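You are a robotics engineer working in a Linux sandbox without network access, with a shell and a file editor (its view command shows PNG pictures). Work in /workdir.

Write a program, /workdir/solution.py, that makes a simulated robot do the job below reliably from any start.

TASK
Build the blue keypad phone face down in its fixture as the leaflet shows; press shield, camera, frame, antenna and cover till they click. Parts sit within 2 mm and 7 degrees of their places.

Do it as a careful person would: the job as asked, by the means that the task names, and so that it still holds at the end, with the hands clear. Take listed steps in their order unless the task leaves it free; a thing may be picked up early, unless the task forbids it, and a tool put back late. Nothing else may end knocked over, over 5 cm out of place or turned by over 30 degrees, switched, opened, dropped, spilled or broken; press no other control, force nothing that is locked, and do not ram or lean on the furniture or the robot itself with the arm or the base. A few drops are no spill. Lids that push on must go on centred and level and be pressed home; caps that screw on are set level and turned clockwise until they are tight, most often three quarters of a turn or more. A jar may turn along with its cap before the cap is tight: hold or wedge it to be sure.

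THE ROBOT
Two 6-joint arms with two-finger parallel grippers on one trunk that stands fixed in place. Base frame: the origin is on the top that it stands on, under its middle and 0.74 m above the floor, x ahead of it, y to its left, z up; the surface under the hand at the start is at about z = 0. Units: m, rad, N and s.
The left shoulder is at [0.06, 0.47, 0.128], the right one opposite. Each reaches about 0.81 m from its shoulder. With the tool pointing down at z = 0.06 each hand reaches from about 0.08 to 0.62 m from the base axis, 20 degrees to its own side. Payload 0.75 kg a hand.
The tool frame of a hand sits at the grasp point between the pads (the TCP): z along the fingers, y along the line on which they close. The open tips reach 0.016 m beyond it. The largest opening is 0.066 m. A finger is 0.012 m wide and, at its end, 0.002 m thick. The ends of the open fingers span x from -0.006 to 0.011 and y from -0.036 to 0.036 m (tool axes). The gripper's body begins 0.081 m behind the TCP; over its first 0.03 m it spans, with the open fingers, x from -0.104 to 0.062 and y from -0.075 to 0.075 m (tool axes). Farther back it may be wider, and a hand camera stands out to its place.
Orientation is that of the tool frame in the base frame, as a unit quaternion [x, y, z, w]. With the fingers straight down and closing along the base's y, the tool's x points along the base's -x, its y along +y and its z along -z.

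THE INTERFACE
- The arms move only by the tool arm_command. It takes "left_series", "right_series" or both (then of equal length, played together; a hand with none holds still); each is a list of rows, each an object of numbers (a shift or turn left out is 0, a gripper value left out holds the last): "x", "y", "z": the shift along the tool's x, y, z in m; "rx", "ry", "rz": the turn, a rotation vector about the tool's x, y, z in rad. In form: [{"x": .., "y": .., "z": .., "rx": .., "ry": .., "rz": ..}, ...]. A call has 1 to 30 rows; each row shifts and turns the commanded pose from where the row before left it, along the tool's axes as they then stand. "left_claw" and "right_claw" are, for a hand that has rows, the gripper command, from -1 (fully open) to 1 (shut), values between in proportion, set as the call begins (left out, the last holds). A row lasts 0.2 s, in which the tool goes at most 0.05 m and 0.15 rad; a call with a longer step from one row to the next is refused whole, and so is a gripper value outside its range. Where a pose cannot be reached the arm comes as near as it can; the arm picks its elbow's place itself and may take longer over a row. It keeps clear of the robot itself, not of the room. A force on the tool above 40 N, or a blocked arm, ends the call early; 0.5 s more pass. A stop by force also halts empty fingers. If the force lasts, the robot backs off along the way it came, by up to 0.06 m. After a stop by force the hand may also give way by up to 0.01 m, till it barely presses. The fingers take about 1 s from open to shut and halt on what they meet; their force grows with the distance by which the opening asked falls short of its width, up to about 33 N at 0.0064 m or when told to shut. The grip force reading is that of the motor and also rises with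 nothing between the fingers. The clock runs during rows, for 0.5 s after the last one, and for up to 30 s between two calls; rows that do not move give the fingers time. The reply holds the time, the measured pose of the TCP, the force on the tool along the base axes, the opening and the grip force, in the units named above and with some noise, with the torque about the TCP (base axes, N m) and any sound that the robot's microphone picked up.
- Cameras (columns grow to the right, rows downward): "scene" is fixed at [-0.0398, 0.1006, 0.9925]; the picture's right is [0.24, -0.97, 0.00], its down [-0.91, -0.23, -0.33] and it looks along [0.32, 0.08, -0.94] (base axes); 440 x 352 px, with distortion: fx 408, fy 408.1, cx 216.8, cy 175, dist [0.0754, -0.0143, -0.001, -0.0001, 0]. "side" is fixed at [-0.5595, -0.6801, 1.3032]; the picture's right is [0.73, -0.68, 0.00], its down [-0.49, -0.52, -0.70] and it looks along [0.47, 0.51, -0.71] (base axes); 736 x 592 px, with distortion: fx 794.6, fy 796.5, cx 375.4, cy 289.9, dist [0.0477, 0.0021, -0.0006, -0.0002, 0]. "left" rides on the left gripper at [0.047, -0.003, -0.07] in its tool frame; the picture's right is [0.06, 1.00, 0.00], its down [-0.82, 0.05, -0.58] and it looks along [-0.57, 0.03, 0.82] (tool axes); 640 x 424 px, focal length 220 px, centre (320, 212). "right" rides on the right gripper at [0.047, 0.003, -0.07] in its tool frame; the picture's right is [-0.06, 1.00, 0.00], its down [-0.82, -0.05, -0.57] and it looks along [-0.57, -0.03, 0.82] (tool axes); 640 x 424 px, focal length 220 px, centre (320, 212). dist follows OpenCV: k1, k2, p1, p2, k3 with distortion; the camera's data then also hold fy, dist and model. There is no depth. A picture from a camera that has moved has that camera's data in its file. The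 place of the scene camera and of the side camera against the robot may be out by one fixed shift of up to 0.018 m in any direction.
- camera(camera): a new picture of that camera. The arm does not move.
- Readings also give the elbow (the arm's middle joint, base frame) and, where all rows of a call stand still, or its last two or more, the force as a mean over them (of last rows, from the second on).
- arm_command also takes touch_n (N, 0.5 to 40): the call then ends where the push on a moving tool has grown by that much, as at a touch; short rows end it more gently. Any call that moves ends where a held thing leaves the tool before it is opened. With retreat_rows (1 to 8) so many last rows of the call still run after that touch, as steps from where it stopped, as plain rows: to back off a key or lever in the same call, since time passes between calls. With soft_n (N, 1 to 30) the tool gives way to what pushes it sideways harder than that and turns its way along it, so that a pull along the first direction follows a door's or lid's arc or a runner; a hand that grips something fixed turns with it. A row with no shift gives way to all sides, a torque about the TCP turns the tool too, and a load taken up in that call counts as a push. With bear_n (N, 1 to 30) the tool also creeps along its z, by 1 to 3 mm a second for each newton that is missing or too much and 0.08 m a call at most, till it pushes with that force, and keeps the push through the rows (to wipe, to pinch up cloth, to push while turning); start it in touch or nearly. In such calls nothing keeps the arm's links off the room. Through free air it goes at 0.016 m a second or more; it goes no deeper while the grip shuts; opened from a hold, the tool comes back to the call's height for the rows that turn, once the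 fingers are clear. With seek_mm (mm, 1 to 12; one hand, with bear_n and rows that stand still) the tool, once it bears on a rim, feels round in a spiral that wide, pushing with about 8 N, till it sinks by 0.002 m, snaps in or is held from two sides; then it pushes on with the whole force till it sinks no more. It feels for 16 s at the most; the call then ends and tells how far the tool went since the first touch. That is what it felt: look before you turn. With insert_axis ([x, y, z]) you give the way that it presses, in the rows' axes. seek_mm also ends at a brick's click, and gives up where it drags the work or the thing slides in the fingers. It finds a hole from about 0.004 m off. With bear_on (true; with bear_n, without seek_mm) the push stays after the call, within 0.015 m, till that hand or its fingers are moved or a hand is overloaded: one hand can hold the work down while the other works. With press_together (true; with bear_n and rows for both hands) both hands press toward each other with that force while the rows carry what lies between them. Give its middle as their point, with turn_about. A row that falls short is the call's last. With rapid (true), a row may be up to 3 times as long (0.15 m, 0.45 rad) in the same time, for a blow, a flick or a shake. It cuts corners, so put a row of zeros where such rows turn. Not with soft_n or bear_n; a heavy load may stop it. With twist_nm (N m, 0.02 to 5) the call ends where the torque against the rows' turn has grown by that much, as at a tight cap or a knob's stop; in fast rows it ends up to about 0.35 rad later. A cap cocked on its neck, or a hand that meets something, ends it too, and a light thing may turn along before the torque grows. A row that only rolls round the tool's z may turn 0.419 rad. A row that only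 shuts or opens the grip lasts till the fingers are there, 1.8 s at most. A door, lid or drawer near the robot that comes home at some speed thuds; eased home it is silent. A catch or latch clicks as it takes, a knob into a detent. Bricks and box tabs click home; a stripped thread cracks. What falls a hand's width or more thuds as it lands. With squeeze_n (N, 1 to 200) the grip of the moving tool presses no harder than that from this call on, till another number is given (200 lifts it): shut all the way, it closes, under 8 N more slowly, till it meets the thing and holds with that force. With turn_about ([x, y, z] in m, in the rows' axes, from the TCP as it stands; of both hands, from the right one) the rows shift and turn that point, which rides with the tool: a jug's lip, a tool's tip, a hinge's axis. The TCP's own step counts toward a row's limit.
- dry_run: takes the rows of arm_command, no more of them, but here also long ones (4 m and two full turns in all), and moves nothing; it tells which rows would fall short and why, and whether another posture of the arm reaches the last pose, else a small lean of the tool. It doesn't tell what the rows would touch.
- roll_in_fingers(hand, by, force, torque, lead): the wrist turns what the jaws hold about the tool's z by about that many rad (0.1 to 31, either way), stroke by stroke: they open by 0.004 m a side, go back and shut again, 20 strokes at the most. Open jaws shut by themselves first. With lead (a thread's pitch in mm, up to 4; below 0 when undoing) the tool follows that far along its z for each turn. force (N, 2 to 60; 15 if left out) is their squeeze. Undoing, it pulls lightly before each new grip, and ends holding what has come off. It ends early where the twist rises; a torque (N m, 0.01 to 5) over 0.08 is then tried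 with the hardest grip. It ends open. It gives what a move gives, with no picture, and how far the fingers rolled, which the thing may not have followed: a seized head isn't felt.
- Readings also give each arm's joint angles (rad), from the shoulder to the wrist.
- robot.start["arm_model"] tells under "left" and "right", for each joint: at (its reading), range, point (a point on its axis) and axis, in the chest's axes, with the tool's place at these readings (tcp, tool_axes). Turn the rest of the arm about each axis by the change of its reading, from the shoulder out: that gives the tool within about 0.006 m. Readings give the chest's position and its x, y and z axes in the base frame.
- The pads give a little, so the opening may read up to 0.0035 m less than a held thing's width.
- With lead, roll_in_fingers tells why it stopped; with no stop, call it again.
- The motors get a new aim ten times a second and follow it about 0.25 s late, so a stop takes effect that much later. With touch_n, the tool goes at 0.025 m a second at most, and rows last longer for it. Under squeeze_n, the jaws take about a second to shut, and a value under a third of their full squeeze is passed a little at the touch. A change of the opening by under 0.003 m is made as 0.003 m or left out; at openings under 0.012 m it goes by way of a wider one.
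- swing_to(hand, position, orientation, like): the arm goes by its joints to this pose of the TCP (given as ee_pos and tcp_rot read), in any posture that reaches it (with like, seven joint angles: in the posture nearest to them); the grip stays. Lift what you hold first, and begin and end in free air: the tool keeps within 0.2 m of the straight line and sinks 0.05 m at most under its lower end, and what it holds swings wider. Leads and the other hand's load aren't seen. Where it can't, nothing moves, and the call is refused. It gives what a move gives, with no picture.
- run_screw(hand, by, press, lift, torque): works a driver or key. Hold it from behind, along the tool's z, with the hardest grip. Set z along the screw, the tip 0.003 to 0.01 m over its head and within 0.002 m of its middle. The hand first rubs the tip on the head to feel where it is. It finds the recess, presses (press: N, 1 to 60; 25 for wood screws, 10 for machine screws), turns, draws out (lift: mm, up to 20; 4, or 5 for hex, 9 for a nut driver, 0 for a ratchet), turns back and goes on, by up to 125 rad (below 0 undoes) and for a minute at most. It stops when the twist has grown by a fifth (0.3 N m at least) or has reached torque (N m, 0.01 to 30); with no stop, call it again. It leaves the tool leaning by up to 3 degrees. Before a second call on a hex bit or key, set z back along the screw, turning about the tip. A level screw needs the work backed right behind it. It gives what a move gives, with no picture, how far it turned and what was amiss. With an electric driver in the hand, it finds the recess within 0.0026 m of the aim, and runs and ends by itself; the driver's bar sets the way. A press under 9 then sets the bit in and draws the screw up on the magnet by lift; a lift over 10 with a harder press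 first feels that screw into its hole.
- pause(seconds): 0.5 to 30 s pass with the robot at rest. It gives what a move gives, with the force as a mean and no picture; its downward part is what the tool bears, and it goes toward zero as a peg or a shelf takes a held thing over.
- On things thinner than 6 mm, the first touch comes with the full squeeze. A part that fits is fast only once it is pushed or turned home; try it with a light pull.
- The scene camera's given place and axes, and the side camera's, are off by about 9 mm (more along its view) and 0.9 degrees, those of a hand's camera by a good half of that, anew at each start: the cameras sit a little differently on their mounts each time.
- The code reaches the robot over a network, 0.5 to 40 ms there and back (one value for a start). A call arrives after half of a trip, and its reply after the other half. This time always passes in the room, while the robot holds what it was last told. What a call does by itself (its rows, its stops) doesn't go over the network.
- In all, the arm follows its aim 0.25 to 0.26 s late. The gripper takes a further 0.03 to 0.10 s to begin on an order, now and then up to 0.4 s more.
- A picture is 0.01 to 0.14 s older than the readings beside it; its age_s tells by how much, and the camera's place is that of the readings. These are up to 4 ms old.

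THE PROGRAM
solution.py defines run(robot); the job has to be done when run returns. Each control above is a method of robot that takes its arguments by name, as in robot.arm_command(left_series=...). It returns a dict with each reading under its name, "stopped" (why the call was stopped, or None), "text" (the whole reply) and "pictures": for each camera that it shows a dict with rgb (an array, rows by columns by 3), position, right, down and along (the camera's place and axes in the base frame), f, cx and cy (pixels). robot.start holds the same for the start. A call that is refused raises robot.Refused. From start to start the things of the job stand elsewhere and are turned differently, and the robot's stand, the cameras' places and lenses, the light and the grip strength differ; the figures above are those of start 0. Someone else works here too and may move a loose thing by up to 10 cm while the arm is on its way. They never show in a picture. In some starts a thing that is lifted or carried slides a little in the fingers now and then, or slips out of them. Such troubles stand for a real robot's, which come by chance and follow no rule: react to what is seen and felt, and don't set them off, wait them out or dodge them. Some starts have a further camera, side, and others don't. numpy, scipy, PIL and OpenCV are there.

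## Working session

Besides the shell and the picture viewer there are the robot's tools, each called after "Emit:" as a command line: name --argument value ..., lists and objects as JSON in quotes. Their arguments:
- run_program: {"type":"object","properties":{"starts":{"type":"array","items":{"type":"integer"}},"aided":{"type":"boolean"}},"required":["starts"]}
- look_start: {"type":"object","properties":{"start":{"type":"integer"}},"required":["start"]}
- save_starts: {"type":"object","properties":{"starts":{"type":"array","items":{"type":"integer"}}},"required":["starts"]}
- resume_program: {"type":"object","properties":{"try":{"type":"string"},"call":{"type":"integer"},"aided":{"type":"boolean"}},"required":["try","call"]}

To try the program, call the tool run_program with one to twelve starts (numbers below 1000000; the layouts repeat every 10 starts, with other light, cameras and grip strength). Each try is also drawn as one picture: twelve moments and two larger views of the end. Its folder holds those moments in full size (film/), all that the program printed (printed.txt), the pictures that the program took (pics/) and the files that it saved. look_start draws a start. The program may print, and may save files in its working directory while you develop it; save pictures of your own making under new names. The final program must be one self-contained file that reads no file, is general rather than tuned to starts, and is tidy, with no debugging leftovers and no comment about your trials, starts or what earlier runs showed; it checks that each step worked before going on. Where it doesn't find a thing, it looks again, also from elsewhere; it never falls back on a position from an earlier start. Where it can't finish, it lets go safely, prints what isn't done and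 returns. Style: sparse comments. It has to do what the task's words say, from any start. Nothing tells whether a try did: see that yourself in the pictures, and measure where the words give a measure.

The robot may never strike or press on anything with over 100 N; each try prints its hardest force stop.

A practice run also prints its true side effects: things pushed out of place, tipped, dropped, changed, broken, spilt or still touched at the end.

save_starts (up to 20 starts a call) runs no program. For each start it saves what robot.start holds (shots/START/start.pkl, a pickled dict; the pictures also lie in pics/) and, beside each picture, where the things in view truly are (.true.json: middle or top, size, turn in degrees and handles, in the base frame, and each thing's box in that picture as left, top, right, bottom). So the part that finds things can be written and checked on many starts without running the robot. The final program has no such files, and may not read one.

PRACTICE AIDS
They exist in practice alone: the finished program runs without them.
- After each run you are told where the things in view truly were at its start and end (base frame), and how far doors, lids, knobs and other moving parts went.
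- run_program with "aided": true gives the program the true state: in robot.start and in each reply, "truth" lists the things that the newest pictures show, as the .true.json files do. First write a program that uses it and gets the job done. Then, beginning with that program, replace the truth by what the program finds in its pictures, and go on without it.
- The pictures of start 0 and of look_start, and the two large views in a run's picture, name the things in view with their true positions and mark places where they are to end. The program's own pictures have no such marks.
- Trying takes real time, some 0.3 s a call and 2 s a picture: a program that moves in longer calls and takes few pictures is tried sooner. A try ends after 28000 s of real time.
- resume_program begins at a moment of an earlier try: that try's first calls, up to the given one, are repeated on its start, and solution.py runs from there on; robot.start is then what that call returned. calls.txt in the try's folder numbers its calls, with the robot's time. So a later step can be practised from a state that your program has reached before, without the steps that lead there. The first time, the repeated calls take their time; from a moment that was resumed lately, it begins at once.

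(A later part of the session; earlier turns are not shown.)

```bash
cd /workdir && cat src/d_models.py src/f_arm.py
```

```text
# ---------------------------------------------------------------- the kit

BOARD, BLUE, STEEL, GOLD = (200, 185, 155), (52, 70, 112), (170, 160, 150), (215, 165, 80)
MAT, PLATE = (60, 120, 135), (150, 140, 135)
GREY, BLACK, WHITE, ORANGE = (80, 79, 80), (30, 28, 28), (225, 215, 200), (215, 110, 45)
CASE = rect(0, 0, 134, 56, 7)
CAVITY = rect(0, 0, 130.8, 52.8, 5.4)


def brackets(x, y, w, h, long_x, long_y, thick, z0, z1, colour, side=1.0, inset=0.0):
    out = []
    for sx in (-1, 1):
        for sy in (-1, 1):
            out += prism(rect(x + sx * (w - long_x) / 2, y + sy * (h + thick + inset) / 2, long_x, thick - inset), z0, z1, colour, side=side)
            out += prism(rect(x + sx * (w + thick + inset) / 2, y + sy * (h - long_y) / 2, thick - inset, long_y), z0, z1, colour, side=side)
    return out


def fixture_model():
    out = prism(rect(0, 0, 182, 90.8, 6), -6, 0, PLATE, shiny=True) + paint([(89.9, 0), (77, 11), (77, -11)], 0, (190, 60, 50))
    out += brackets(0, 0, 134.8, 56.8, 22, 22, 5.9, 0, 2.45, np.multiply(ORANGE, 0.8), 0.7)
    out += brackets(0, 0, 134.8, 56.8, 22, 22, 5.9, 2.45, 4.9, ORANGE, 0.75, 1.7)
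    for x in (-83, 83):
        for y in (-37.1, 37.1):
            out += prism(disc(x, y, 7.7), 0, 0.8, (185, 175, 165), shiny=True)
    return out


def shell_model():
    dark = np.multiply(BLUE, 0.4)
    out = prism(CASE, 0, 1.5, np.multiply(BLUE, 0.7), [rect(-26, 0, 51, 41)], 0.7) + prism(CASE, 1.5, 7.1, BLUE, [CAVITY])
    out += paint(rect(30, 0, 40, 32), 1.5, (95, 100, 95))
    for x, pin in ((-59.5, 16.5), (58, -16.5)):
        out += prism(disc(x, pin, 5.6), 1.5, 5.6, BLUE) + prism(disc(x, -pin, 5.6), 1.5, 5.6, BLUE)
        out += prism(disc(x, pin, 2.6), 5.6, 8.9, np.multiply(BLUE, 0.8))
    for x, w, h, long_x, long_y in ((30, 44.7, 36.7, 7, 7), (58.9, 8.7, 16.7, 4.35, 3), (-59.8, 7.7, 12.7, 3.85, 3)):
        out += brackets(x, 0, w, h, long_x, long_y, 1.1, 1.5, 2.7, dark)
    return out


def main_board_model():
    out = prism(rect(0, 0, 126, 44, 3), 0, 1, (45, 110, 60), [disc(58, -16.5, 3.5), disc(-59.5, 16.5, 3.5)])
    for x, w, h, top in ((-38, 17, 20, 3), (-17, 17, 20, 3), (-59.6, 6, 8, 3.7)):
        out += prism(rect(x, 0, w, h), 1, top, STEEL)
    out += prism(rect(13, 3, 10.5, 10.5), 1, 2.3, (70, 62, 62)) + prism(rect(22, -6, 6, 8), 1, 2.3, (70, 62, 62))
    return out + brackets(16, 0, 27.6, 31.6, 6, 6, 0.8, 1, 3.3, STEEL, 0.6) + brackets(49, 0, 13, 13, 4, 4, 0.8, 1, 3.7, BLACK, 0.6)


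def inner_frame_model():
    dark = np.multiply(GREY, 0.6)
    out = prism(CASE, 0, 5.6, GREY, [CAVITY]) + prism(CASE, 5.6, 6.8, GREY, [rect(49, 0, 13.8, 13.8)])
    out += prism(CASE, 6.8, 8.5, GREY, [CAVITY]) + paint(rect(-17, 0, 52, 30, 1), 6.8, WHITE)
    for x, y, w, h, long_x, long_y, top in ((-17, 0, 60.7, 40.7, 9, 9, 9.5), (-56.5, 0, 11.6, 42.6, 5.8, 4, 9.1),
                                            (58, 16, 8.7, 12.7, 4.35, 3, 8.5)):
        out += brackets(x, y, w, h, long_x, long_y, 0.9, 6.8, top, dark)
    for y, d in ((-12.5, 20.8), (14, 12.8)):
        out += prism(disc(29, y, d + 1.6), 6.8, 9.4, dark, [disc(29, y, d)], 1)
    for y in (-4, 0, 4):
        out += prism(rect(14.1, y, 1.6, 2.4), 6.8, 9.8, GOLD)
    return out


def cover_model():
    out = prism(CASE, 0, 8.8, BLUE) + prism(rect(0, 0, 133, 55, 6.5), 8.8, 9.4, BLUE, side=1)
    out += paint(disc(49, 0, 12), 9.4, WHITE) + paint(disc(49, 0, 8.7), 9.41, BLACK)
    for k in range(-2, 3):
        out += paint(rect(29 + 3 * k, -12.5, 1.2, 14 - 2 * abs(k)), 9.4, (55, 55, 60))
    return out


def display_model():
    out = prism(rect(0, 0, 44, 36, 1), 0, 4, (175, 170, 165), side=0.75, shiny=True)
    out += paint(rect(-16.7, 0, 8.6, 22), 4, (225, 140, 35)) + paint(rect(3, 0, 23.4, 13.8), 4, WHITE, True)
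    return out + paint(rect(2.7, 0.6, 16.8, 6.6), 4.01, (125, 118, 105))


def key_sheet_model():
    out = prism(rect(0, 0, 55, 45, 2), 1.8, 5.5, WHITE, side=0.7, shiny=True) + paint(disc(19.7, 0, 10.9), 5.5, (115, 112, 112))
    for x in -19.95 + 9.56 * np.arange(4):
        for y in (-12.45, 0, 12.45):
            out += paint(disc(x, y, 6.8), 5.5, (150, 145, 142))
    return out


def padded_model(w, h, colour):
    out = prism(rect(0, 0, w, h, 1.4), 0, 3.8, colour, side=0.7, shiny=True)
    return out + paint(rect(0, h / 4, 1.8, 1.8), 3.8, GOLD) + paint(rect(0, -h / 4, 1.8, 1.8), 3.8, GOLD)


def shield_model():
    out = prism(rect(0, 0, 26, 30, 0.8), 0, 3, (165, 155, 145), side=0.7, shiny=True)
    return out + [dot for x in (-8, 0, 8) for y in (-10, 0, 10) for dot in paint(disc(x, y, 1.3), 3, BLACK)]


def camera_model():
    out = prism(rect(0, 0, 12, 12, 0.8), 0, 6.7, BLACK, side=(60, 56, 52), shiny=True)
    out += prism(disc(0, 0, 7.6), 6.7, 10.3, (55, 53, 53), side=0.55, shiny=True)
    return out + paint(disc(0, 0, 4.7), 10.3, (48, 58, 115))


def torch_model():
    return prism(rect(0, 0, 8, 12, 1), 0, 6, WHITE, side=0.65, shiny=True) + paint(disc(0, 0, 5), 6, (230, 195, 60))


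def motor_model():
    return prism(disc(0, 0, 12), 0, 5.1, STEEL, side=0.6, shiny=True) + paint(disc(0, 0, 9), 5.1, (55, 95, 150))


def ringer_model():
    out = prism(disc(0, 0, 20), 0, 5.8, (55, 52, 52), side=0.7) + paint(disc(0, 0, 17), 5.8, (130, 128, 128))
    return out + paint(disc(0, 0, 8), 5.81, (175, 168, 158), True)


def battery_model():
    return prism(rect(0, 0, 60, 40, 1.4), 0, 7, WHITE, side=0.6) + paint(rect(27.6, 0, 4.75, 39.6), 7, (70, 65, 62))


def antenna_model():
    out, turns = prism(rect(0, 0, 11, 42, 1.7), 0, 5.8, (165, 45, 35), side=0.6), (18.2, 8.1, 0, -8.1, -18.2)
    for y in turns:
        out += paint(rect(0, y, 7.4, 1.4), 5.8, GOLD)
    for x, a, b in zip((3, -3, 3, -3), turns, turns[1:]):
        out += paint(rect(x, (a + b) / 2, 1.4, a - b), 5.8, GOLD)
    return out


def shifted(prisms, x, y, z, yaw):
    T = frame(x, y, z, yaw)
    return [([loop @ T[:2, :2].T + (x, y) for loop in loops], z0 + z, z1 + z, *rest) for loops, z0, z1, *rest in prisms]


@dataclass
class Kind:
    name: str
    model: list
    board: str          # the board that it comes on
    stored: tuple       # x, y, z and turn on that board
    stand: tuple        # size of the block under it there
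    holder: str
    seat: tuple         # x, y, z in the holder
    grips: list         # x, height and turn of the fingertips on the part, and their lowest z in the holder
    turns: int = 1      # in how many turns it looks the same; 0 if round
    press: tuple = ()   # the points to press on till it clicks
    hides: tuple = ()   # the parts that it covers for good
    play: float = 0     # how far it may be jogged in its seat while it takes other parts
    centred: tuple = () # a point that has to lie exactly, for the next parts to pass over it


def along_case(height):
    return [(x, height, 0, 0) for x in (0, 18, -18, 35, -35)]


KIT = [
    Kind('front shell', shell_model(), 'large', (0, -126, 7, 2), None, 'fixture', (0, 0, 0), along_case(2.5), play=0.1),
    Kind('display', display_model(), 'small', (-52, -102, 7, 3), (31.7, 23.5), 'front shell', (30, 0, 1.5), [(0, 1.2, 0, 1.8)]),
    Kind('key sheet', key_sheet_model(), 'small', (40, -102, 7, -3), (41, 30.5), 'front shell', (-26, 0, -0.2),
         [(0, 2.6, 90, 3.7), (0, 3.2, 0, 7.6)]),
    Kind('microphone', padded_model(7, 12, (65, 135, 65)), 'small', (-22, -34, 7, 0), (5.9, 8.8), 'front shell',
         (-59.8, 0, 1.5), [(2.2, 1.8, 0, 5.5)], 2),
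    Kind('earpiece', padded_model(8, 16, (60, 57, 58)), 'small', (-66, -34, 7, 0), (6.7, 10.8), 'front shell',
         (58.9, 0, 1.5), [(-2.2, 1.8, 0, 5.5)], 2),
    Kind('main board', main_board_model(), 'large', (0, -42, 7, -2), None, 'front shell', (0, 0, 6),
         [(8.5, -1.2, 0, 7.2), (-17, 1.3, 0, 0)], hides=('display', 'key sheet', 'microphone', 'earpiece'),
         play=0.6, centred=(49, 0, 0)),
    Kind('shield', shield_model(), 'small', (28, -34, 7, 4), (17.6, 19.6), 'main board', (16, 0, 1.1), [(0, 0.9, 0, 1)], 2,
         [(0, 0)]),
    Kind('camera', camera_model(), 'small', (76, -34, 7, 0), (10, 10), 'main board', (49, 0, 1.1), [(0, 3, 0, 3.7)], 4,
         [(0, 0)]),
    Kind('inner frame', inner_frame_model(), 'large', (0, 42, 0, 1), None, 'front shell', (0, 0, 6.3), along_case(2.8), 1,
         [(0, 0), (-40, 0), (36, 2)], ('main board', 'shield')),
    Kind('torch', torch_model(), 'small', (44, 26, 7, 0), (7, 9), 'inner frame', (58, 16, 6.8), [(0, 2.5, 0, 8.5)], 2),
    Kind('motor', motor_model(), 'small', (-6, 26, 7, 0), (8, 8), 'inner frame', (29, 14, 6.8), [(0, 2.4, 0, 9.4)], 0),
    Kind('ringer', ringer_model(), 'small', (-62, 26, 7, 0), (12.8, 12.8), 'inner frame', (29, -12.5, 6.8), [(0, 2.6, 0, 9.4)], 0),
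    Kind('battery', battery_model(), 'small', (26, 96, 7, 3), (43, 27.5), 'inner frame', (-17, 0, 6.8), [(0, 2.2, 0, 6.8)]),
    Kind('antenna', antenna_model(), 'small', (-62, 96, 7, -3), (9, 31), 'inner frame', (-56.5, 0, 6.8), [(0, 2.5, 0, 9.1)], 2,
         [(0, 0)]),
    Kind('back cover', cover_model(), 'large', (0, 126, 0, -1), None, 'inner frame', (0, 0, 7.2), along_case(3), 1,
         [(0, 0), (-40, 0), (36, 0)], ('torch', 'motor', 'ringer', 'battery', 'antenna')),
]


def stands_model(board):
    return [block for kind in KIT if kind.board == board and kind.stand
            for block in prism(rect(*kind.stored[:2], *kind.stand), 0, 7, np.multiply(BOARD, 0.87), side=0.3)]


def stocked_model(board):
    return [layer for kind in KIT if kind.board == board for layer in shifted(kind.model, *kind.stored)]



# ---------------------------------------------------------------- arms

TIP = frame(3.5, 0, 15.8) @ DOWN                        # between the fingertips, z up along the fingers
PLAY = np.array([4, 10.5, 8, 4, 2, 5]) / 1000           # how far friction holds each joint back, rad
STIFFNESS = np.array([43, 265, 227, 10.4, 37, 10.4]) * 1000
LOWEST, HIGHEST = np.array([-3, -1.2, 0.62, -3, 0.2, -2.95]), np.array([3, 1.2, 3.05, 3, 2.15, 2.95])


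class Trouble(Exception):
    pass


class Mishap(Trouble):
    """A part is not where it should be, and has to be looked for."""


def raised(T, height):
    return frame(z=height) @ T


def between(A, B, step, turn):
    v = untwist(inv(A) @ B)
    n = int(np.ceil(max(norm(v[:3]) / step, norm(v[3:]) / turn, 1e-6)))
    return [A @ twist(v * k / n) for k in range(1, n + 1)]


def row(A, B):
    v = untwist(inv(A) @ B)
    return dict(zip(('x', 'y', 'z', 'rx', 'ry', 'rz'), map(float, np.r_[v[:3] / 1000, v[3:]])))


class Arm(Limb):
    """Moves the fingertips to true poses, allowing for the readings' errors and the joints' sag and play."""

    def __init__(self, robot, world, name):
        super().__init__(world, name, robot.start)
        self.robot, self.held, self.clicks = robot, None, 0
        self.sag, self.trend = np.array([0, -9, 0, 8, -1, 0]) / 1000, np.zeros(6)
        self.rebase()

    def rebase(self):
        self.command, self.aim = self.reading, inverse(self.side, self.reading)

    def tips(self):
        self.assume(self.reading)
        return self.tool.pose() @ TIP

    def outward(self, T):
        return T[:2, 3] - (60, 470 * self.side)

    def joints_for(self, tips):
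        T = inv(self.base.pose()) @ tips @ inv(self.wrist.state @ self.tool.state @ TIP)
        return inverse(self.side, T) - self.linkage.state

    def reaches(self, tips):
        if not all(((LOWEST < q) & (q < HIGHEST)).all() for q in map(self.joints_for, (tips, raised(tips, 25)))):
            return False
        if norm(self.outward(tips)) > 260:
            return True
        out, near = (forward(self.side, self.joints_for(frame(*self.outward(tips) * share) @ tips) + self.sag)[0]
                     for share in (0.5, -0.035))
        reply = self.robot.dry_run(**{self.name + '_series': [row(self.command, out), row(out, near)]})
        return 'fall short' not in reply['text']

    def rows_through(self, path, load=0.0):
        rows = []
        for q in path:
            self.trend = np.where(np.abs(q - self.aim) > 3e-4, np.sign(q - self.aim), self.trend)
            self.aim = q
            lead = self.sag + PLAY * self.trend + load
            lead[1] += max(norm(self.outward(forward(self.side, q)[0])) - 400, 0) * (2.5 * self.trend[1] - 5) / 1e5
            for T in between(self.command, forward(self.side, q + lead)[0], 49, 0.148):
                rows.append(row(self.command, T))
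                self.command = T
        return rows

    def listen(self, reply):
        self.clicks += 'snap' in reply['text'] or 'click' in reply['text']

    def send(self, rows, **options):
        """Plays the rows; tells whether all of them ran."""
        for first in range(0, len(rows), 30):
            reply = self.robot.arm_command(**{self.name + '_series': rows[first:first + 30]}, **options)
            self.note(reply)
            self.force = np.array(reply.get(self.name + '_mean force', reply[self.name + '_force']))
            self.listen(reply)
            stopped = reply['stopped'] or 'out of reach' in reply['text']
            if stopped:
                self.rebase()
            if self.held and (self.opening < self.held.width - 3 or 'left the tool' in reply['text']):
                raise Mishap(f'the {self.held.kind.name} slipped out of the fingers')
            if stopped:
                return False
        return True

    def load(self, force):
        """How far the soft joints must be aimed beyond their place for the tips to press straight down."""
        T, screws = forward(self.side, self.aim)
        down = np.array([0, 0, -force])
        return screws.T @ np.r_[down, np.cross((T @ TIP)[:3, 3], down)] / STIFFNESS

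    def go(self, *goals, step=35, force=0):
        path = [self.aim]
        for end in map(self.joints_for, goals):
            if abs(end[5] - path[-1][5]) > 1.5:
                path += [np.r_[path[-1][:5], roll] for roll in np.linspace(path[-1][5], end[5], 5)[1:]]
            line = between(forward(self.side, path[-1])[0], forward(self.side, end)[0], step, min(0.02 + step / 200, 0.11))
            path += [inverse(self.side, T) for T in line]
        return self.send(self.rows_through(path[1:], self.load(force)) + [{}])

    def push(self, force):
        load = self.load(force)
        self.trend = np.sign(load) * (np.abs(load) > 1e-3)
        return self.send(self.rows_through([self.aim], load) + [{}] * 3)

    def learn(self, gain):
        self.sag += gain * np.clip(self.aim - inverse(self.side, self.reading), -0.015, 0.015)

    def travel(self, goal, height=55):
        """Up, across and down; higher if something stops the arm."""
        for extra in (0, 25, 60):
            here = self.tips()
            level = max(height + extra, min(here[2, 3], goal[2, 3]))
            if norm(goal[:2, 3] - here[:2, 3]) < 15 and not extra:
                level = min(here[2, 3], goal[2, 3])
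            if self.go(*(raised(T, level - T[2, 3]) for T in (here, goal) if T[2, 3] < level - 1), goal):
                return self.learn(0.5)
        raise Trouble(f'the {self.name} arm was stopped on its way')

    def miss(self, goal, sideways, upward):
        """How far the tips are from the goal, as a share of the tolerances."""
        off = six(inv(goal) @ self.tips())
        return max(norm(off[:2]) / sideways, abs(off[2]) / upward, norm(off[3:]) / (0.4 + sideways / 2))

    def swung(self, goal, rise):
        """A pose on the way down to the goal; the way swings, so that each joint keeps turning in one direction."""
        reach = norm(self.outward(goal))
        out, T = np.r_[self.outward(goal), 0] / reach, raised(goal, rise)
        swing = np.interp(reach, (460, 570), (0.27, 0.1)) * np.cross((0, 0, 1), out) + 0.2 * out
        T[:3, :3] = cv2.Rodrigues(np.radians(swing * rise))[0] @ T[:3, :3]
        return T

    def approach(self, goal, low, look, sideways, upward):
        """Comes down onto goal() in steps that correct the aim, with a look from low above it; False if the tips are blocked."""
        for n in range(5):
            self.go(raised(goal(), low + 11), self.swung(goal(), low + 11), self.swung(goal(), low + 5), step=3)
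            self.learn(0.9)
            self.go(self.swung(goal(), low), step=3)
            self.learn(0.65)
            look()
            if n < 3 and self.miss(self.swung(goal(), low), sideways + 0.8, upward + 1) > 1:
                continue
            deeper = 0.3
            for _ in range(3):
                free, high = self.go(self.swung(goal(), -deeper), step=2.6), self.tips()[2, 3] - goal()[2, 3]
                if not free or self.force[2] > 9 and high > 1:
                    return False
                if high < upward:
                    break
                deeper += min(high, 1.5)
            if self.miss(goal(), sideways, upward + 0.6) < 1 + n / 6:
                break
        return True

    def grip(self, opening):
        self.send([{}], squeeze_n=14, **{self.name + '_claw': float(np.clip(1 - opening / 33, -1, 1))})

    def picture(self):
        reply = self.robot.camera(camera=self.name)
        self.listen(reply)
        self.assume(self.reading)
        return Picture(reply['pictures'][self.name], self)
```

```bash
cd /workdir && cat src/e_vision.py; cat z_dev.py x1.py rp.py
```

```text
# ---------------------------------------------------------------- vision

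FINGER = np.array([(14.9, 14.5, -15), (8.5, 1.35, 15.8), (8.5, 0, 15.8), (-1.45, 0, 15.8), (-16.2, 4.1, -25)])
SLACK = DEGREES * (0.08, 0.08, 0.08, 0.04, 0.04, 0.04)


class Picture:
    def __init__(self, shot, arm):
        self.rgb, self.arm, self.reading, self.opening = shot['rgb'].astype(np.float32), arm, arm.reading, arm.opening
        self.f, self.centre = shot['f'], np.array([shot['cx'] - 0.5, shot['cy'] - 0.5])
        self.size = np.array(self.rgb.shape[1::-1])

    def seen_pose(self, body):
        return inv(self.arm.camera.pose()) @ body.pose()

    def project(self, points):
        return points[..., :2] / np.maximum(points[..., 2:], 5) * self.f + self.centre

    def rays(self, pixels):
        return np.c_[(pixels - self.centre) / self.f, np.ones(len(pixels))]

    def finger_corners(self):
        return [(FINGER + (0, self.opening / 2, 0)) * (1, side, 1) for side in (-1, 1)]

    def fingers(self, fine=1):
        mask = np.zeros(self.size[::-1] * fine, np.uint8)
        for corners, border in zip(self.finger_corners(), (-9, self.size[0] + 9)):
            line = self.project(moved(self.seen_pose(self.arm.tool), corners))
            line = np.vstack([(border, line[0, 1] - 8), line, 4 * line[-1] - 3 * line[-2], (border, 900)])
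            cv2.fillPoly(mask, [np.int32(((line + 0.5) * fine - 0.5) * 16)], 1, shift=4)
        return mask

    def redness(self, body, point):
        self.arm.assume(self.reading)
        u, v = self.project(moved(self.seen_pose(body), point))
        red, green, blue = cv2.getRectSubPix(self.rgb, (3, 3), (u, v)).mean((0, 1)) + 10
        return red / (green + blue)

    def shows(self, body):
        points = moved(self.seen_pose(body), body.shape.high)
        pixels = self.project(points)
        return ((points[:, 2] > 30) & (pixels > 0).all(1) & (pixels < self.size).all(1)).any() and points[:, 2].min() > 10


def camera_pose(shot):
    T = frame(*np.multiply(shot['position'], 1000))
    T[:3, :3] = Rotation.from_matrix(np.c_[shot['right'], shot['down'], shot['along']]).as_matrix()
    return T


def render(picture, bodies, fine=4):
    """Colours of the bodies as the picture should show them, and which layer owns each pixel."""
    jobs, spread = [], []
    for body in bodies:
        shape, T, level = body.shape, picture.seen_pose(body), body.pose()[2, 3]
        low, high = picture.project(moved(T, shape.low)), picture.project(moved(T, shape.high))
        spread += [low, high]
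        jobs += [(level + near, bodies.index(body), *layer) for near, *layer in shape.faces(inv(T)[:3, 3], low, high)]
    spread = np.vstack(spread)
    corner = np.clip(spread.min(0) - 8, 0, picture.size - 16).astype(int)
    w, h = np.clip(spread.max(0) + 8, corner + 16, picture.size).astype(int) - corner
    canvas = np.empty((h * fine, w * fine, 3), np.uint8)
    cv2.rectangle(canvas, (0, 0), (w * fine, h * fine), BOARD, -1)
    for body in bodies:
        if body.shape.ground:
            apron = np.c_[rect(0, 0, *(2 * body.shape.half + 14)), np.full(4, body.shape.low[0, 2])]
            apron = picture.project(moved(picture.seen_pose(body), apron)) - corner
            cv2.fillPoly(canvas, [np.int32(apron * fine)], body.shape.ground)
    owner = np.zeros((h, w), np.uint16)
    jobs.sort(key=lambda job: job[0])
    for k, job in enumerate(jobs, 1):
        for loops, colour in job[4]:
            cv2.fillPoly(canvas, [np.int32(((loop - corner + 0.5) * fine - 0.5) * 16) for loop in loops], colour, shift=4)
            cv2.fillPoly(owner, [np.int32((loop - corner) * 16) for loop in loops], k, shift=4)
    colours = cv2.resize(canvas, (w, h), interpolation=cv2.INTER_AREA).astype(np.float32)
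    return colours, owner, corner, np.array([(0, 0, 1)] + [job[1:4] for job in jobs])


def slopes(image, pixels, normals, taps):
    along = normals[:, ::-1] * [-1, 1]
    total = 0
    for side in (-1, 0, 1):
        grid = np.float32(pixels[:, None] + side * along[:, None] + taps[:, None] * normals[:, None])
        total = total + cv2.remap(image, grid[..., 0], grid[..., 1], cv2.INTER_CUBIC, borderMode=cv2.BORDER_REPLICATE)
    return (total[:, 2:] - total[:, :-2]) / 3


def edge_offsets(picture, colours, corner, pixels, normals, shiny, reach, blur):
    """For each drawn edge, the three likeliest offsets to the picture's edge, and how well each matches."""
    image = picture.rgb if blur < 1 else cv2.GaussianBlur(picture.rgb, (0, 0), np.sqrt(blur ** 2 - 0.4))
    step = 0.5 if blur < 1 else 1.0
    half, shifts = int(round(3 * max(blur, 0.8) / step)), int(reach / step)
    model = slopes(colours, pixels - corner, normals, step * np.arange(-half - 1, half + 2))
    real = slopes(image, pixels, normals, step * np.arange(-half - shifts - 1, half + shifts + 2))
    window = np.hanning(2 * half + 5)[2:-2].astype(np.float32)
    both, energy = (np.lib.stride_tricks.sliding_window_view(a, 2 * half + 1, axis=1) for a in (real, (real ** 2).sum(2)))
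    both, energy = np.einsum('nsct,ntc->ns', both, model * window[:, None]), energy @ window
    size = np.sqrt((model ** 2).sum(2) @ window + 1e-6)[:, None]
    score = both / size / np.sqrt(energy + (0.06 * size) ** 2 + 150)
    score[shiny] = np.maximum(score[shiny], -0.9 * score[shiny])
    a, b, c = score[:, :-2], score[:, 1:-1], score[:, 2:]
    peaks = np.where((b > a) & (b >= c), np.maximum(b, 0), 0)
    best = np.argsort(-peaks, axis=1)[:, :3]
    a, b, c, quality = (np.take_along_axis(x, best, 1) for x in (a, b, c, peaks))
    return step * (best + 1 - shifts + np.clip(0.5 * (a - c) / np.minimum(a - 2 * b + c, -1e-6), -1, 1)), quality


def body_edges(picture, bodies, blur):
    colours, owner, corner, layers = render(picture, bodies)
    colours = cv2.GaussianBlur(colours, (0, 0), blur)
    gx, gy = (cv2.Sobel(colours, -1, *d, scale=1 / 8) for d in ((1, 0), (0, 1)))
    xx, yy, xy = (cv2.transform(a * b, np.ones((1, 3))) for a, b in ((gx, gx), (gy, gy), (gx, gy)))
    strength = np.sqrt(xx + yy)
    h, w = owner.shape
    free = cv2.dilate(picture.fingers(), np.ones((7, 7), np.uint8))[corner[1]:corner[1] + h, corner[0]:corner[0] + w] == 0
    cells = (strength * free)[2:2 + (h - 4) // 3 * 3, 2:2 + (w - 4) // 3 * 3]
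    cells = cells.reshape(len(cells) // 3, 3, -1, 3).transpose(0, 2, 1, 3).reshape(len(cells) // 3, -1, 9)
    row, col = np.nonzero(cells.max(2) > 8 / blur)
    best = cells[row, col].argmax(1)
    v, u = 2 + 3 * row + best // 3, 2 + 3 * col + best % 3
    angle = 0.5 * np.arctan2(2 * xy[v, u], xx[v, u] - yy[v, u])
    du, dv = np.rint(np.cos(angle)).astype(int), np.rint(np.sin(angle)).astype(int)
    front = cv2.dilate(owner, np.ones((3, 3), np.uint8))[v, u]
    keep = (strength[v, u] >= np.maximum(strength[v + dv, u + du], strength[v - dv, u - du])) & (front > 0)
    u, v, angle, (which, height, _) = u[keep], v[keep], angle[keep], layers[front[keep]].T
    shiny = cv2.dilate(np.uint8(layers[:, 2])[owner], np.ones((3, 3), np.uint8))[v, u] > 0
    pixels, which = np.c_[u, v] + corner * 1.0, which.astype(int)
    rays, T = picture.rays(pixels), np.array([picture.seen_pose(body) for body in bodies])[which]
    depth = (height + (T[:, :3, 2] * T[:, :3, 3]).sum(1)) / (rays * T[:, :3, 2]).sum(1)
    limits = np.array([np.sort(moved(picture.seen_pose(body), body.shape.corners)[:, 2])[[0, -1]] for body in bodies])
    depth = np.clip(depth, *limits[which].T)
    return colours, corner, pixels, np.c_[np.cos(angle), np.sin(angle)], shiny, which, rays * depth[:, None]


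def finger_edges(picture, bodies, blur):
    cover = cv2.resize(np.float32(picture.fingers(4)), tuple(picture.size), interpolation=cv2.INTER_AREA)
    colours = cv2.GaussianBlur(np.dstack([170 - 140 * cover] * 3), (0, 0), blur)
    points, normals = [], []
    for corners in picture.finger_corners():
        corners = moved(picture.seen_pose(bodies[0]), corners)
        for a, b, shares in ((1, 0, (0.03, 0.8, 30)), (1, 2, (0.5, 0.5, 1)), (2, 3, (0.15, 0.85, 5)), (3, 4, (0.05, 0.8, 30))):
            along = np.diff(picture.project(corners[[a, b]]), axis=0)[0]
            points += [corners[a] + share * (corners[b] - corners[a]) for share in np.linspace(*shares)]
            normals += [along[::-1] * (1, -1) / norm(along)] * shares[2]
    points, nothing = np.array(points), np.zeros(len(points), int)
    return colours, np.zeros(2), picture.project(points), np.array(normals), nothing > 0, nothing, points


def fit(picture, bodies, reaches=(4, 2.5), edges=body_edges):
    """Updates the filter so that the bodies' edges lie on the picture's; notes on each body how well it matches."""
    camera = picture.arm.camera
    world, done = camera.world, 0
    picture.arm.assume(picture.reading)
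    for reach in reaches:
        blur = 0.65 if reach <= 5 else reach / 7
        colours, corner, pixels, normals, shiny, which, points = edges(picture, bodies, blur)
        for body in bodies:
            body.match, body.seen = 0.0, 0
        if len(pixels) < 6:
            world.shift(np.zeros(len(world.P)) - done)
            return None
        offsets, quality = edge_offsets(picture, colours, corner, pixels, normals, shiny, reach, blur)
        pull = np.c_[normals, -(normals * points[:, :2] / points[:, 2:]).sum(1)] * picture.f / points[:, 2:]
        J, slack = np.zeros((len(pixels), 6 * len(bodies))), []
        for k, body in enumerate(bodies):
            back, mine = inv(picture.seen_pose(body)), which == k
            local = pull[mine] @ back[:3, :3].T
            J[mine, 6 * k:6 * k + 6] = np.c_[local, np.cross(moved(back, points[mine]), local)]
            share = 0.12 / (body.shape.radius if body.shape else 30)
            slack += [np.eye(3) * 0.07 ** 2 + np.outer(back[:3, 3], back[:3, 3]) * share ** 2, np.diag(np.square([2, 2, 1])) * share ** 2]
        G = np.vstack([body.against(camera) for body in bodies])
        S = G @ world.P @ G.T + block_diag(*slack) + (G[:, camera.slot] * SLACK ** 2) @ G[:, camera.slot].T
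        already = J @ G @ (np.zeros(len(world.P)) + done)
        change = np.zeros(len(pixels))
        for spread in np.geomspace(reach / 1.6, 0.6 * blur + 0.1, 10):
            belief = quality ** 4 * np.exp(-0.5 * ((offsets - change[:, None]) / spread) ** 2)
            sure = belief.sum(1)
            aim = (belief * offsets).sum(1) / (sure + 1e-12)
            weighted = J.T * (sure / (sure + 0.15) / (spread + 0.5) ** 2)
            A = weighted @ J
            mix = inv(np.eye(len(A)) + A @ S)
            push = mix @ (weighted @ (aim + already))
            change = J @ (S @ push) - already
        step = world.P @ (G.T @ push)
        world.shift(step - done)
        done = step
        agree = (quality * (np.abs(offsets - change[:, None]) < 0.9)).max(1)
        for k in np.unique(which):
            bodies[k].match, bodies[k].seen = agree[which == k].mean(), (which == k).sum()
    P = world.P - world.P @ G.T @ mix @ A @ G @ world.P
    world.P = (P + P.T) / 2
    return dict(pixels=pixels, normals=normals, J=J, S=S, weight=sure / (sure + 0.15), residual=aim - change, agree=agree, which=which)


def likeness(picture, body):
    """How well the picture's colours agree with the body's, from 0 to 1."""
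    picture.arm.assume(picture.reading)
    colours, owner, (u, v), _ = render(picture, [body])
    window = slice(v, v + owner.shape[0]), slice(u, u + owner.shape[1])
    inside = cv2.erode(np.uint8(owner > 0), np.ones((3, 3), np.uint8)) > picture.fingers()[window]
    if inside.sum() < 8:
        return 0.0
    features = []
    for image, cast in ((picture.rgb[window], (0.03, 0, -0.03)), (cv2.GaussianBlur(colours, (0, 0), 0.65), 0)):
        values = np.log(image[inside] + 15) - cast
        grey = values.mean(1, keepdims=True)
        tint = values - grey
        feature = np.c_[tint - tint.mean(0) / 2, (grey - grey.mean()) / 5, np.full(len(grey), 0.1)].ravel()
        features.append(feature / norm(feature))
    return max(features[0] @ features[1], 0.0)


def contours(rgb, blur=1.1):
    """Colour gradients, scaled so that shade and contrast matter little."""
    smooth = cv2.GaussianBlur(np.log(np.maximum(rgb, 0) + 12), (0, 0), blur)
    gx, gy = (cv2.Sobel(smooth, -1, *d, scale=blur / 8) for d in ((1, 0), (0, 1)))
    size = np.sqrt((gx * gx + gy * gy).sum(2, keepdims=True) + 0.05 ** 2)
    return gx / size, gy / size


def plan_of(shape, pose, scale):
    half = int(np.abs(moved(pose, shape.corners)[:, :2]).max() * scale) + 5
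    plan = np.full((8 * half + 4, 8 * half + 4, 3), shape.ground or BOARD, np.uint8)
    low, high = ((moved(pose, points)[:, :2] * scale + half + 0.5) * 4 - 0.5 for points in (shape.low, shape.high))
    for *_, polygons in sorted(shape.faces(moved(inv(pose), (0, 0, 1e4)), low, high), key=lambda layer: layer[0]):
        for loops, colour in polygons:
            cv2.fillPoly(plan, [np.int32(loop * 16) for loop in loops], colour, shift=4)
    return cv2.resize(plan, (2 * half + 1,) * 2, interpolation=cv2.INTER_AREA).astype(np.float32)


def candidates(picture, pose, shape, span, turn, count=3, rest=np.eye(4)):
    """Likely poses of a shape that lies in the plane of the given pose, within span and turn of it, best first."""
    picture.arm.assume(picture.reading)
    T = inv(picture.arm.camera.pose()) @ pose
    scale = float(np.clip(22 / shape.radius, 0.3 if span > 60 else 0.55, 1.6))
    half, height = int((span + shape.radius) * scale) + 6, 0.7 * moved(rest, shape.corners)[:, 2].max()
    x, y = np.meshgrid(*[np.arange(-half, half + 1) / scale] * 2)
    grid = np.float32(picture.project(moved(T, np.stack([x, y, np.full_like(x, height)], -1))))
    shrink = max(picture.f / norm(T[:3, 3]) / scale, 1)
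    view = cv2.remap(cv2.GaussianBlur(picture.rgb, (0, 0), 0.4 * shrink), grid, None, cv2.INTER_LINEAR,
                     borderMode=cv2.BORDER_REPLICATE)
    shown = cv2.remap(1 - picture.fingers(), grid, None, cv2.INTER_NEAREST)
    shown = cv2.erode(shown, np.ones((3, 3), np.uint8)).astype(np.float32)
    seen = [g * shown[..., None] for g in contours(view)]
    found, steps = [], int(turn / np.degrees(2.2 / scale / shape.radius) + 0.7)
    for yaw in np.linspace(-turn, turn, 2 * steps + 1) if steps else [0]:
        model = contours(plan_of(shape, frame(yaw=yaw) @ rest, scale))
        weight = sum((g * g).sum(2) for g in model)
        score = sum(cv2.matchTemplate(a, b, cv2.TM_CCORR) for a, b in zip(seen, model))
        score /= cv2.matchTemplate(shown, weight, cv2.TM_CCORR) + 0.25 * weight.sum()
        middle = len(score) // 2
        peaks = (score == cv2.dilate(score, np.ones((7, 7), np.uint8))) & (score > 0.6 * score.max())
        for v, u in zip(*np.nonzero(peaks)):
            if np.hypot(u - middle, v - middle) <= span * scale:
                found.append((score[v, u], (u - middle) / scale, (v - middle) / scale, yaw))
    kept = []
    for c in sorted(found, reverse=True):
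        if all(np.hypot(c[1] - k[1], c[2] - k[2]) > 4 / scale or abs(c[3] - k[3]) > 20 for k in kept):
            kept.append(c)
        if len(kept) == count:
            break
    return [(score, pose @ frame(x, y, 0, yaw) @ rest) for score, x, y, yaw in kept]


class Limb:
    """An arm's place in the filter: its base, joints, tool and camera."""

    def __init__(self, world, name, start):
        self.name, self.side = name, 1 if name == 'left' else -1
        self.note(start)
        self.base = Body(world, None, np.eye(4), (2, 2, 2, 0.3, 0.3, 0.3))
        self.linkage = Linkage(world, self.base, self.side)
        self.wrist = Body(world, self.linkage, np.eye(4), (1, 1, 1, 0.3, 0.3, 0.3))
        self.tool = Body(world, self.wrist, np.eye(4), (0.35, 0.35, 0.35, 0.15, 0.15, 0.15))
        self.camera = Body(world, self.tool, inv(self.reading) @ camera_pose(start['pictures'][name]), (4, 4, 4, 0.6, 0.6, 0.6))
        self.linkage.readings, self.assumed = inverse(self.side, self.reading), self.reading

    def note(self, reply):
        self.reading = frame(*np.multiply(reply[self.name + '_ee_pos'], 1000))
        self.reading[:3, :3] = Rotation.from_quat(reply[self.name + '_tcp_rot']).as_matrix()
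        self.opening = reply[self.name + '_gripper_width'] * 1000

    def assume(self, reading):
        if reading is not self.assumed:
            step = untwist(inv(self.assumed) @ reading)
            self.tool.fade(np.exp(-(norm(step[:3]) + 150 * norm(step[3:])) / 150))
            self.linkage.readings, self.assumed = inverse(self.side, reading), reading




# ======== dev only
import pickle, os, time
np.set_printoptions(precision=2, suppress=True, linewidth=200)
TN={'front shell':'front shell','display':'display module','key sheet':'key sheet','microphone':'microphone','earpiece':'earpiece','main board':'green main board','shield':'shield can','camera':'camera module','inner frame':'inner frame','torch':'torch lamp','motor':'vibration motor','ringer':'ringer speaker','battery':'white battery','antenna':'antenna block','back cover':'back cover'}
LOG=open('dev.txt','w') if not os.environ.get('NOLOG') else None
POSES=open('poses.pkl','wb')
def say(*a):
    print(*a,file=LOG,flush=True)
class Recorder:
    def __init__(s,robot,replay=()):
        s.robot=robot;s.Refused=robot.Refused;s.f=open('calls.pkl','wb');s.n=0;s.t=0;s.replay=iter(replay);s.truth={}
        first=next(s.replay,None);s.start=first if first else robot.start;pickle.dump(s.start,s.f)
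    def __getattr__(s,name):
        def call(**k):
            old=next(s.replay,None)
            if old: assert old[0]==name,(s.n,old[0],name);r=old[2]
            else: r=getattr(s.robot,name)(**k)
            s.n+=1;s.t=r.get('time',s.t);s.last=r
            small=dict(r)
            if 'pictures' in r: small['pictures']={c:dict(p,rgb=cv2.imencode('.png',p['rgb'])[1]) for c,p in r['pictures'].items()}
            pickle.dump((name,k,small),s.f);s.f.flush()
            for t in r.get('truth') or []: s.truth[t['name']]=t
            extra=[l for l in r['text'].splitlines() if not l.startswith(('left_','right_','time','chest','picture','left joints','right joints','stops so far'))] if name!='camera' else []
            if r.get('stopped') or extra: say('  !',s.n,r.get('stopped'),extra)
            return r
        return call
def recorded(path,upto):
    with open(path,'rb') as f:
        yield pickle.load(f)
        for i in range(upto):
            try: n,k,r=pickle.load(f)
            except EOFError: return
            if 'pictures' in r: r['pictures']={c:dict(p,rgb=cv2.imdecode(p['rgb'],1)) for c,p in r['pictures'].items()}
            yield n,k,r
def sketch(pic,bodies,s=2):
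    im=cv2.resize(np.uint8(255*(pic.rgb/255)**.7),None,fx=s,fy=s,interpolation=cv2.INTER_CUBIC)
    big=Picture.__new__(Picture);big.__dict__=dict(pic.__dict__);big.f=pic.f*s;big.centre=(pic.centre+.5)*s-.5;big.size=pic.size*s
    hid=pic.fingers(s)
    if bodies:
        col,own,c,_=render(big,bodies,1)
        e=(np.abs(col[1:,1:]-col[:-1,1:]).sum(2)+np.abs(col[1:,1:]-col[1:,:-1]).sum(2))>12
        v,u=np.nonzero(e);v=v+c[1];u=u+c[0];k=(hid[v,u]==0)&((u+v)%3==0);im[v[k],u[k]]=(255,0,255)
    v,u=np.nonzero(hid-cv2.erode(hid,np.ones((3,3),np.uint8)));k=(u+v)%5==0;im[v[k],u[k]]=(0,255,255)
    return im
def wrap(cls,name,after=None,before=None):
    old=getattr(cls,name)
    def new(self,*a,**k):
        if before: before(self,*a,**k)
        r=old(self,*a,**k)
        if after: after(self,r,*a,**k)
        return r
    setattr(cls,name,new)
def label(job,b): return b.kind.name[:6] if hasattr(b,'kind') else 'fixt' if b is job.fixture else 'stands'
def note(job,pic,final=True):
    R=job.left.robot;pic.arm.assume(pic.reading);bs=job.in_view(pic);os.makedirs('ov',exist_ok=True)
    cv2.imwrite('ov/%04d.jpg'%pic.n,sketch(pic,bs)[:,:,::-1],[cv2.IMWRITE_JPEG_QUALITY,85])
    pickle.dump((pic.n,pic.arm.name,pic.arm.camera.pose(),pic.arm.tool.pose(),pic.opening,{**{n:p.pose() for n,p in job.parts.items()},'fixture':job.fixture.pose(),**{n:p.pose() for n,p in job.boards.items()}},[b.kind.name if hasattr(b,'kind') else 'fixture' if b is job.fixture else 'small' for b in bs]),POSES);POSES.flush()
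    if not final: return
    say('  look',pic.n,pic.arm.name[0],' '.join('%s %.2f/%d'%(label(job,b),b.match,b.seen) for b in bs if b.seen>5))
    p=getattr(job,'now',None)
    if p is not None:
        t=R.truth.get(TN[p.kind.name]);P=p.pose()
        say('      tips->part',six(inv(pic.arm.tips())@P),'seat->part',six(inv(job.seat_of(p)[0].pose()@job.seat_of(p)[1])@P),'open %.1f'%pic.opening,'F',pic.arm.force,
            *(('true',np.r_[t['centre'][:2],t['foot_top_z'][0]]*1000-P[:3,3],t['yaw'],t['tilt']) if t else ()))
Job.quiet=0
def hush(name,after):
    old=getattr(Job,name)
    def new(job,*a,**k):
        job.quiet+=1
        try: r=old(job,*a,**k)
        finally: job.quiet-=1
        if not job.quiet: after(job,r,*a)
        return r
    setattr(Job,name,new)
def notes(job,r,pics,*a):
    for p in pics: note(job,p,p is pics[-1])
hush('update',lambda j,r,pic,*a:note(j,pic));hush('agree',notes);hush('refit',notes)
hush('watch',lambda j,r,arm:note(j,arm.lastpic))
wrap(Part,'certainty',lambda p,r,pics:JOB[0].quiet or say('  certainty %.2f'%r))
wrap(Job,'choose',lambda j,g,p:say('  choose',g.arm.name,six(g.pose),g.width,g.opening,g.floor))
def truth_of(job,p):
    t=job.left.robot.truth.get(TN[p.kind.name]);return (np.round(np.r_[t['centre'][:2],t['foot_top_z'][0]]*1000),t['yaw'],t['tilt']) if t else None
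hush('sightings',lambda j,r,p,pic,*a:(note(j,pic,False),say('  sightings',pic.n,' '.join('%.2f(%.0f %.0f %.0f %.0f)'%(s,*T[:3,3],heading(T)) for s,T,_ in sorted(r,key=lambda x:-x[0])[:4]),'true',truth_of(j,p))))
hush('suppose',lambda *a:0)
wrap(Job,'confirm',lambda j,r,p,*a:say('# confirm',r,'%.2f'%p.match,np.round(p.pose()[:3,3],1),'%.0f lean %.0f'%(heading(p.pose()),lean(p.pose())),'true',*(truth_of(j,p) or ())))
wrap(Job,'seated',lambda j,r,p,m:r or say('# not seated',np.round(six(inv(j.home(p))@p.pose()),1)))
wrap(Mishap,'__init__',lambda m,r,*a:say('#',*a))
wrap(Arm,'picture',lambda a,r:(setattr(r,'n',a.robot.n),setattr(a,'lastpic',r)))
def after_settle(arm,r,goal,*a,**k): say('  settle',arm.robot.n,r,arm.tries,six(inv(goal())@arm.tips()),'F',arm.force,'sag',arm.sag*1000)
def after_go(arm,r,*goals,**k): say('  go',arm.robot.n,'t=%.0f'%arm.robot.t,r,goals[-1][:3,3],six(inv(goals[-1])@arm.tips()))
def after_cal(job,r,arm,*a,**k): say('calibrated',arm.name,arm.linkage.state*1000,six(arm.camera.state),six(arm.wrist.state),six(arm.base.state),'doubt',arm.camera.doubt(arm.tool),'fingers',arm.tool.match)
def after_disc(job,r,pic,body,*a): say('discover',job.left.robot.n,r,six(body.pose()));note(job,pic)
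def step(name):
    def f(job,*a,**k):
        if name=='install': job.now=a[0]
        say(name.upper(),job.left.robot.n,'t=%.0f'%job.left.robot.t,[x.name if isinstance(x,Arm) else x.arm.name for x in a if isinstance(x,(Arm,Grasp))]+[job.now.kind.name])
    return f
wrap(Job,'calibrate',after_cal);wrap(Job,'discover',after_disc)
wrap(Arm,'push',lambda a,r,f:say('  push',a.robot.n,f,r,'F',a.force,'tips',a.tips()[:3,3]))
wrap(Arm,'approach',after_settle,lambda a,*x,**k:setattr(a,'tries',0));wrap(Arm,'learn',lambda a,r,g:setattr(a,'tries',getattr(a,'tries',0)+(g==.65)));wrap(Arm,'go',after_go)
def after_grip(a,r,o): say('  grip',a.robot.n,o,'->%.1f'%a.opening,a.robot.last[a.name+'_gripper_force'])
def before_grip(a,o):
    p=getattr(JOB[0],'now',None)
    if p is not None and o and p.parent is a.tool: say('  release',six(inv(JOB[0].seat_of(p)[0].pose()@JOB[0].seat_of(p)[1])@a.tips()@inv(inv(p.state)@TIP)),'F',a.force)
wrap(Arm,'grip',after_grip,before_grip)
JOB=[];wrap(Job,'__init__',lambda j,r,*a:JOB.insert(0,j))
for _n in('pick','place','seated','press','seek','nudge','install'):
    if hasattr(Job,_n): wrap(Job,_n,before=step(_n))
plain_run=run
def run(robot):
    plain_run(Recorder(robot));say('END',JOB[0].left.robot.n,'cpu %.0f'%time.process_time())
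"offline replay: from rp import *; job=replay(run)"
import glob,os,sys
_d='/tmp/rp'+os.environ.get('RP','');os.makedirs(_d,exist_ok=True);os.chdir(_d);sys.path.insert(0,'/workdir')
exec(''.join(open(f).read() for f in sorted(glob.glob(os.environ.get('SRC','/workdir/src')+'/*.py')))+open('/workdir/z_dev.py').read())
from mont import mont
class End(BaseException): pass
class Dead:
    Refused=KeyError
    def __getattr__(s,n):
        def f(**k): raise End()
        return f
def calls(run,upto=10**6): return recorded(glob.glob(f'/workdir/runs/{run}/calls.pkl')[0],upto)
def replay(run,script,upto=10**6):
    job=Job(Recorder(Dead(),calls(run,upto)))
    try: script(job)
    except End: pass
    return job
```

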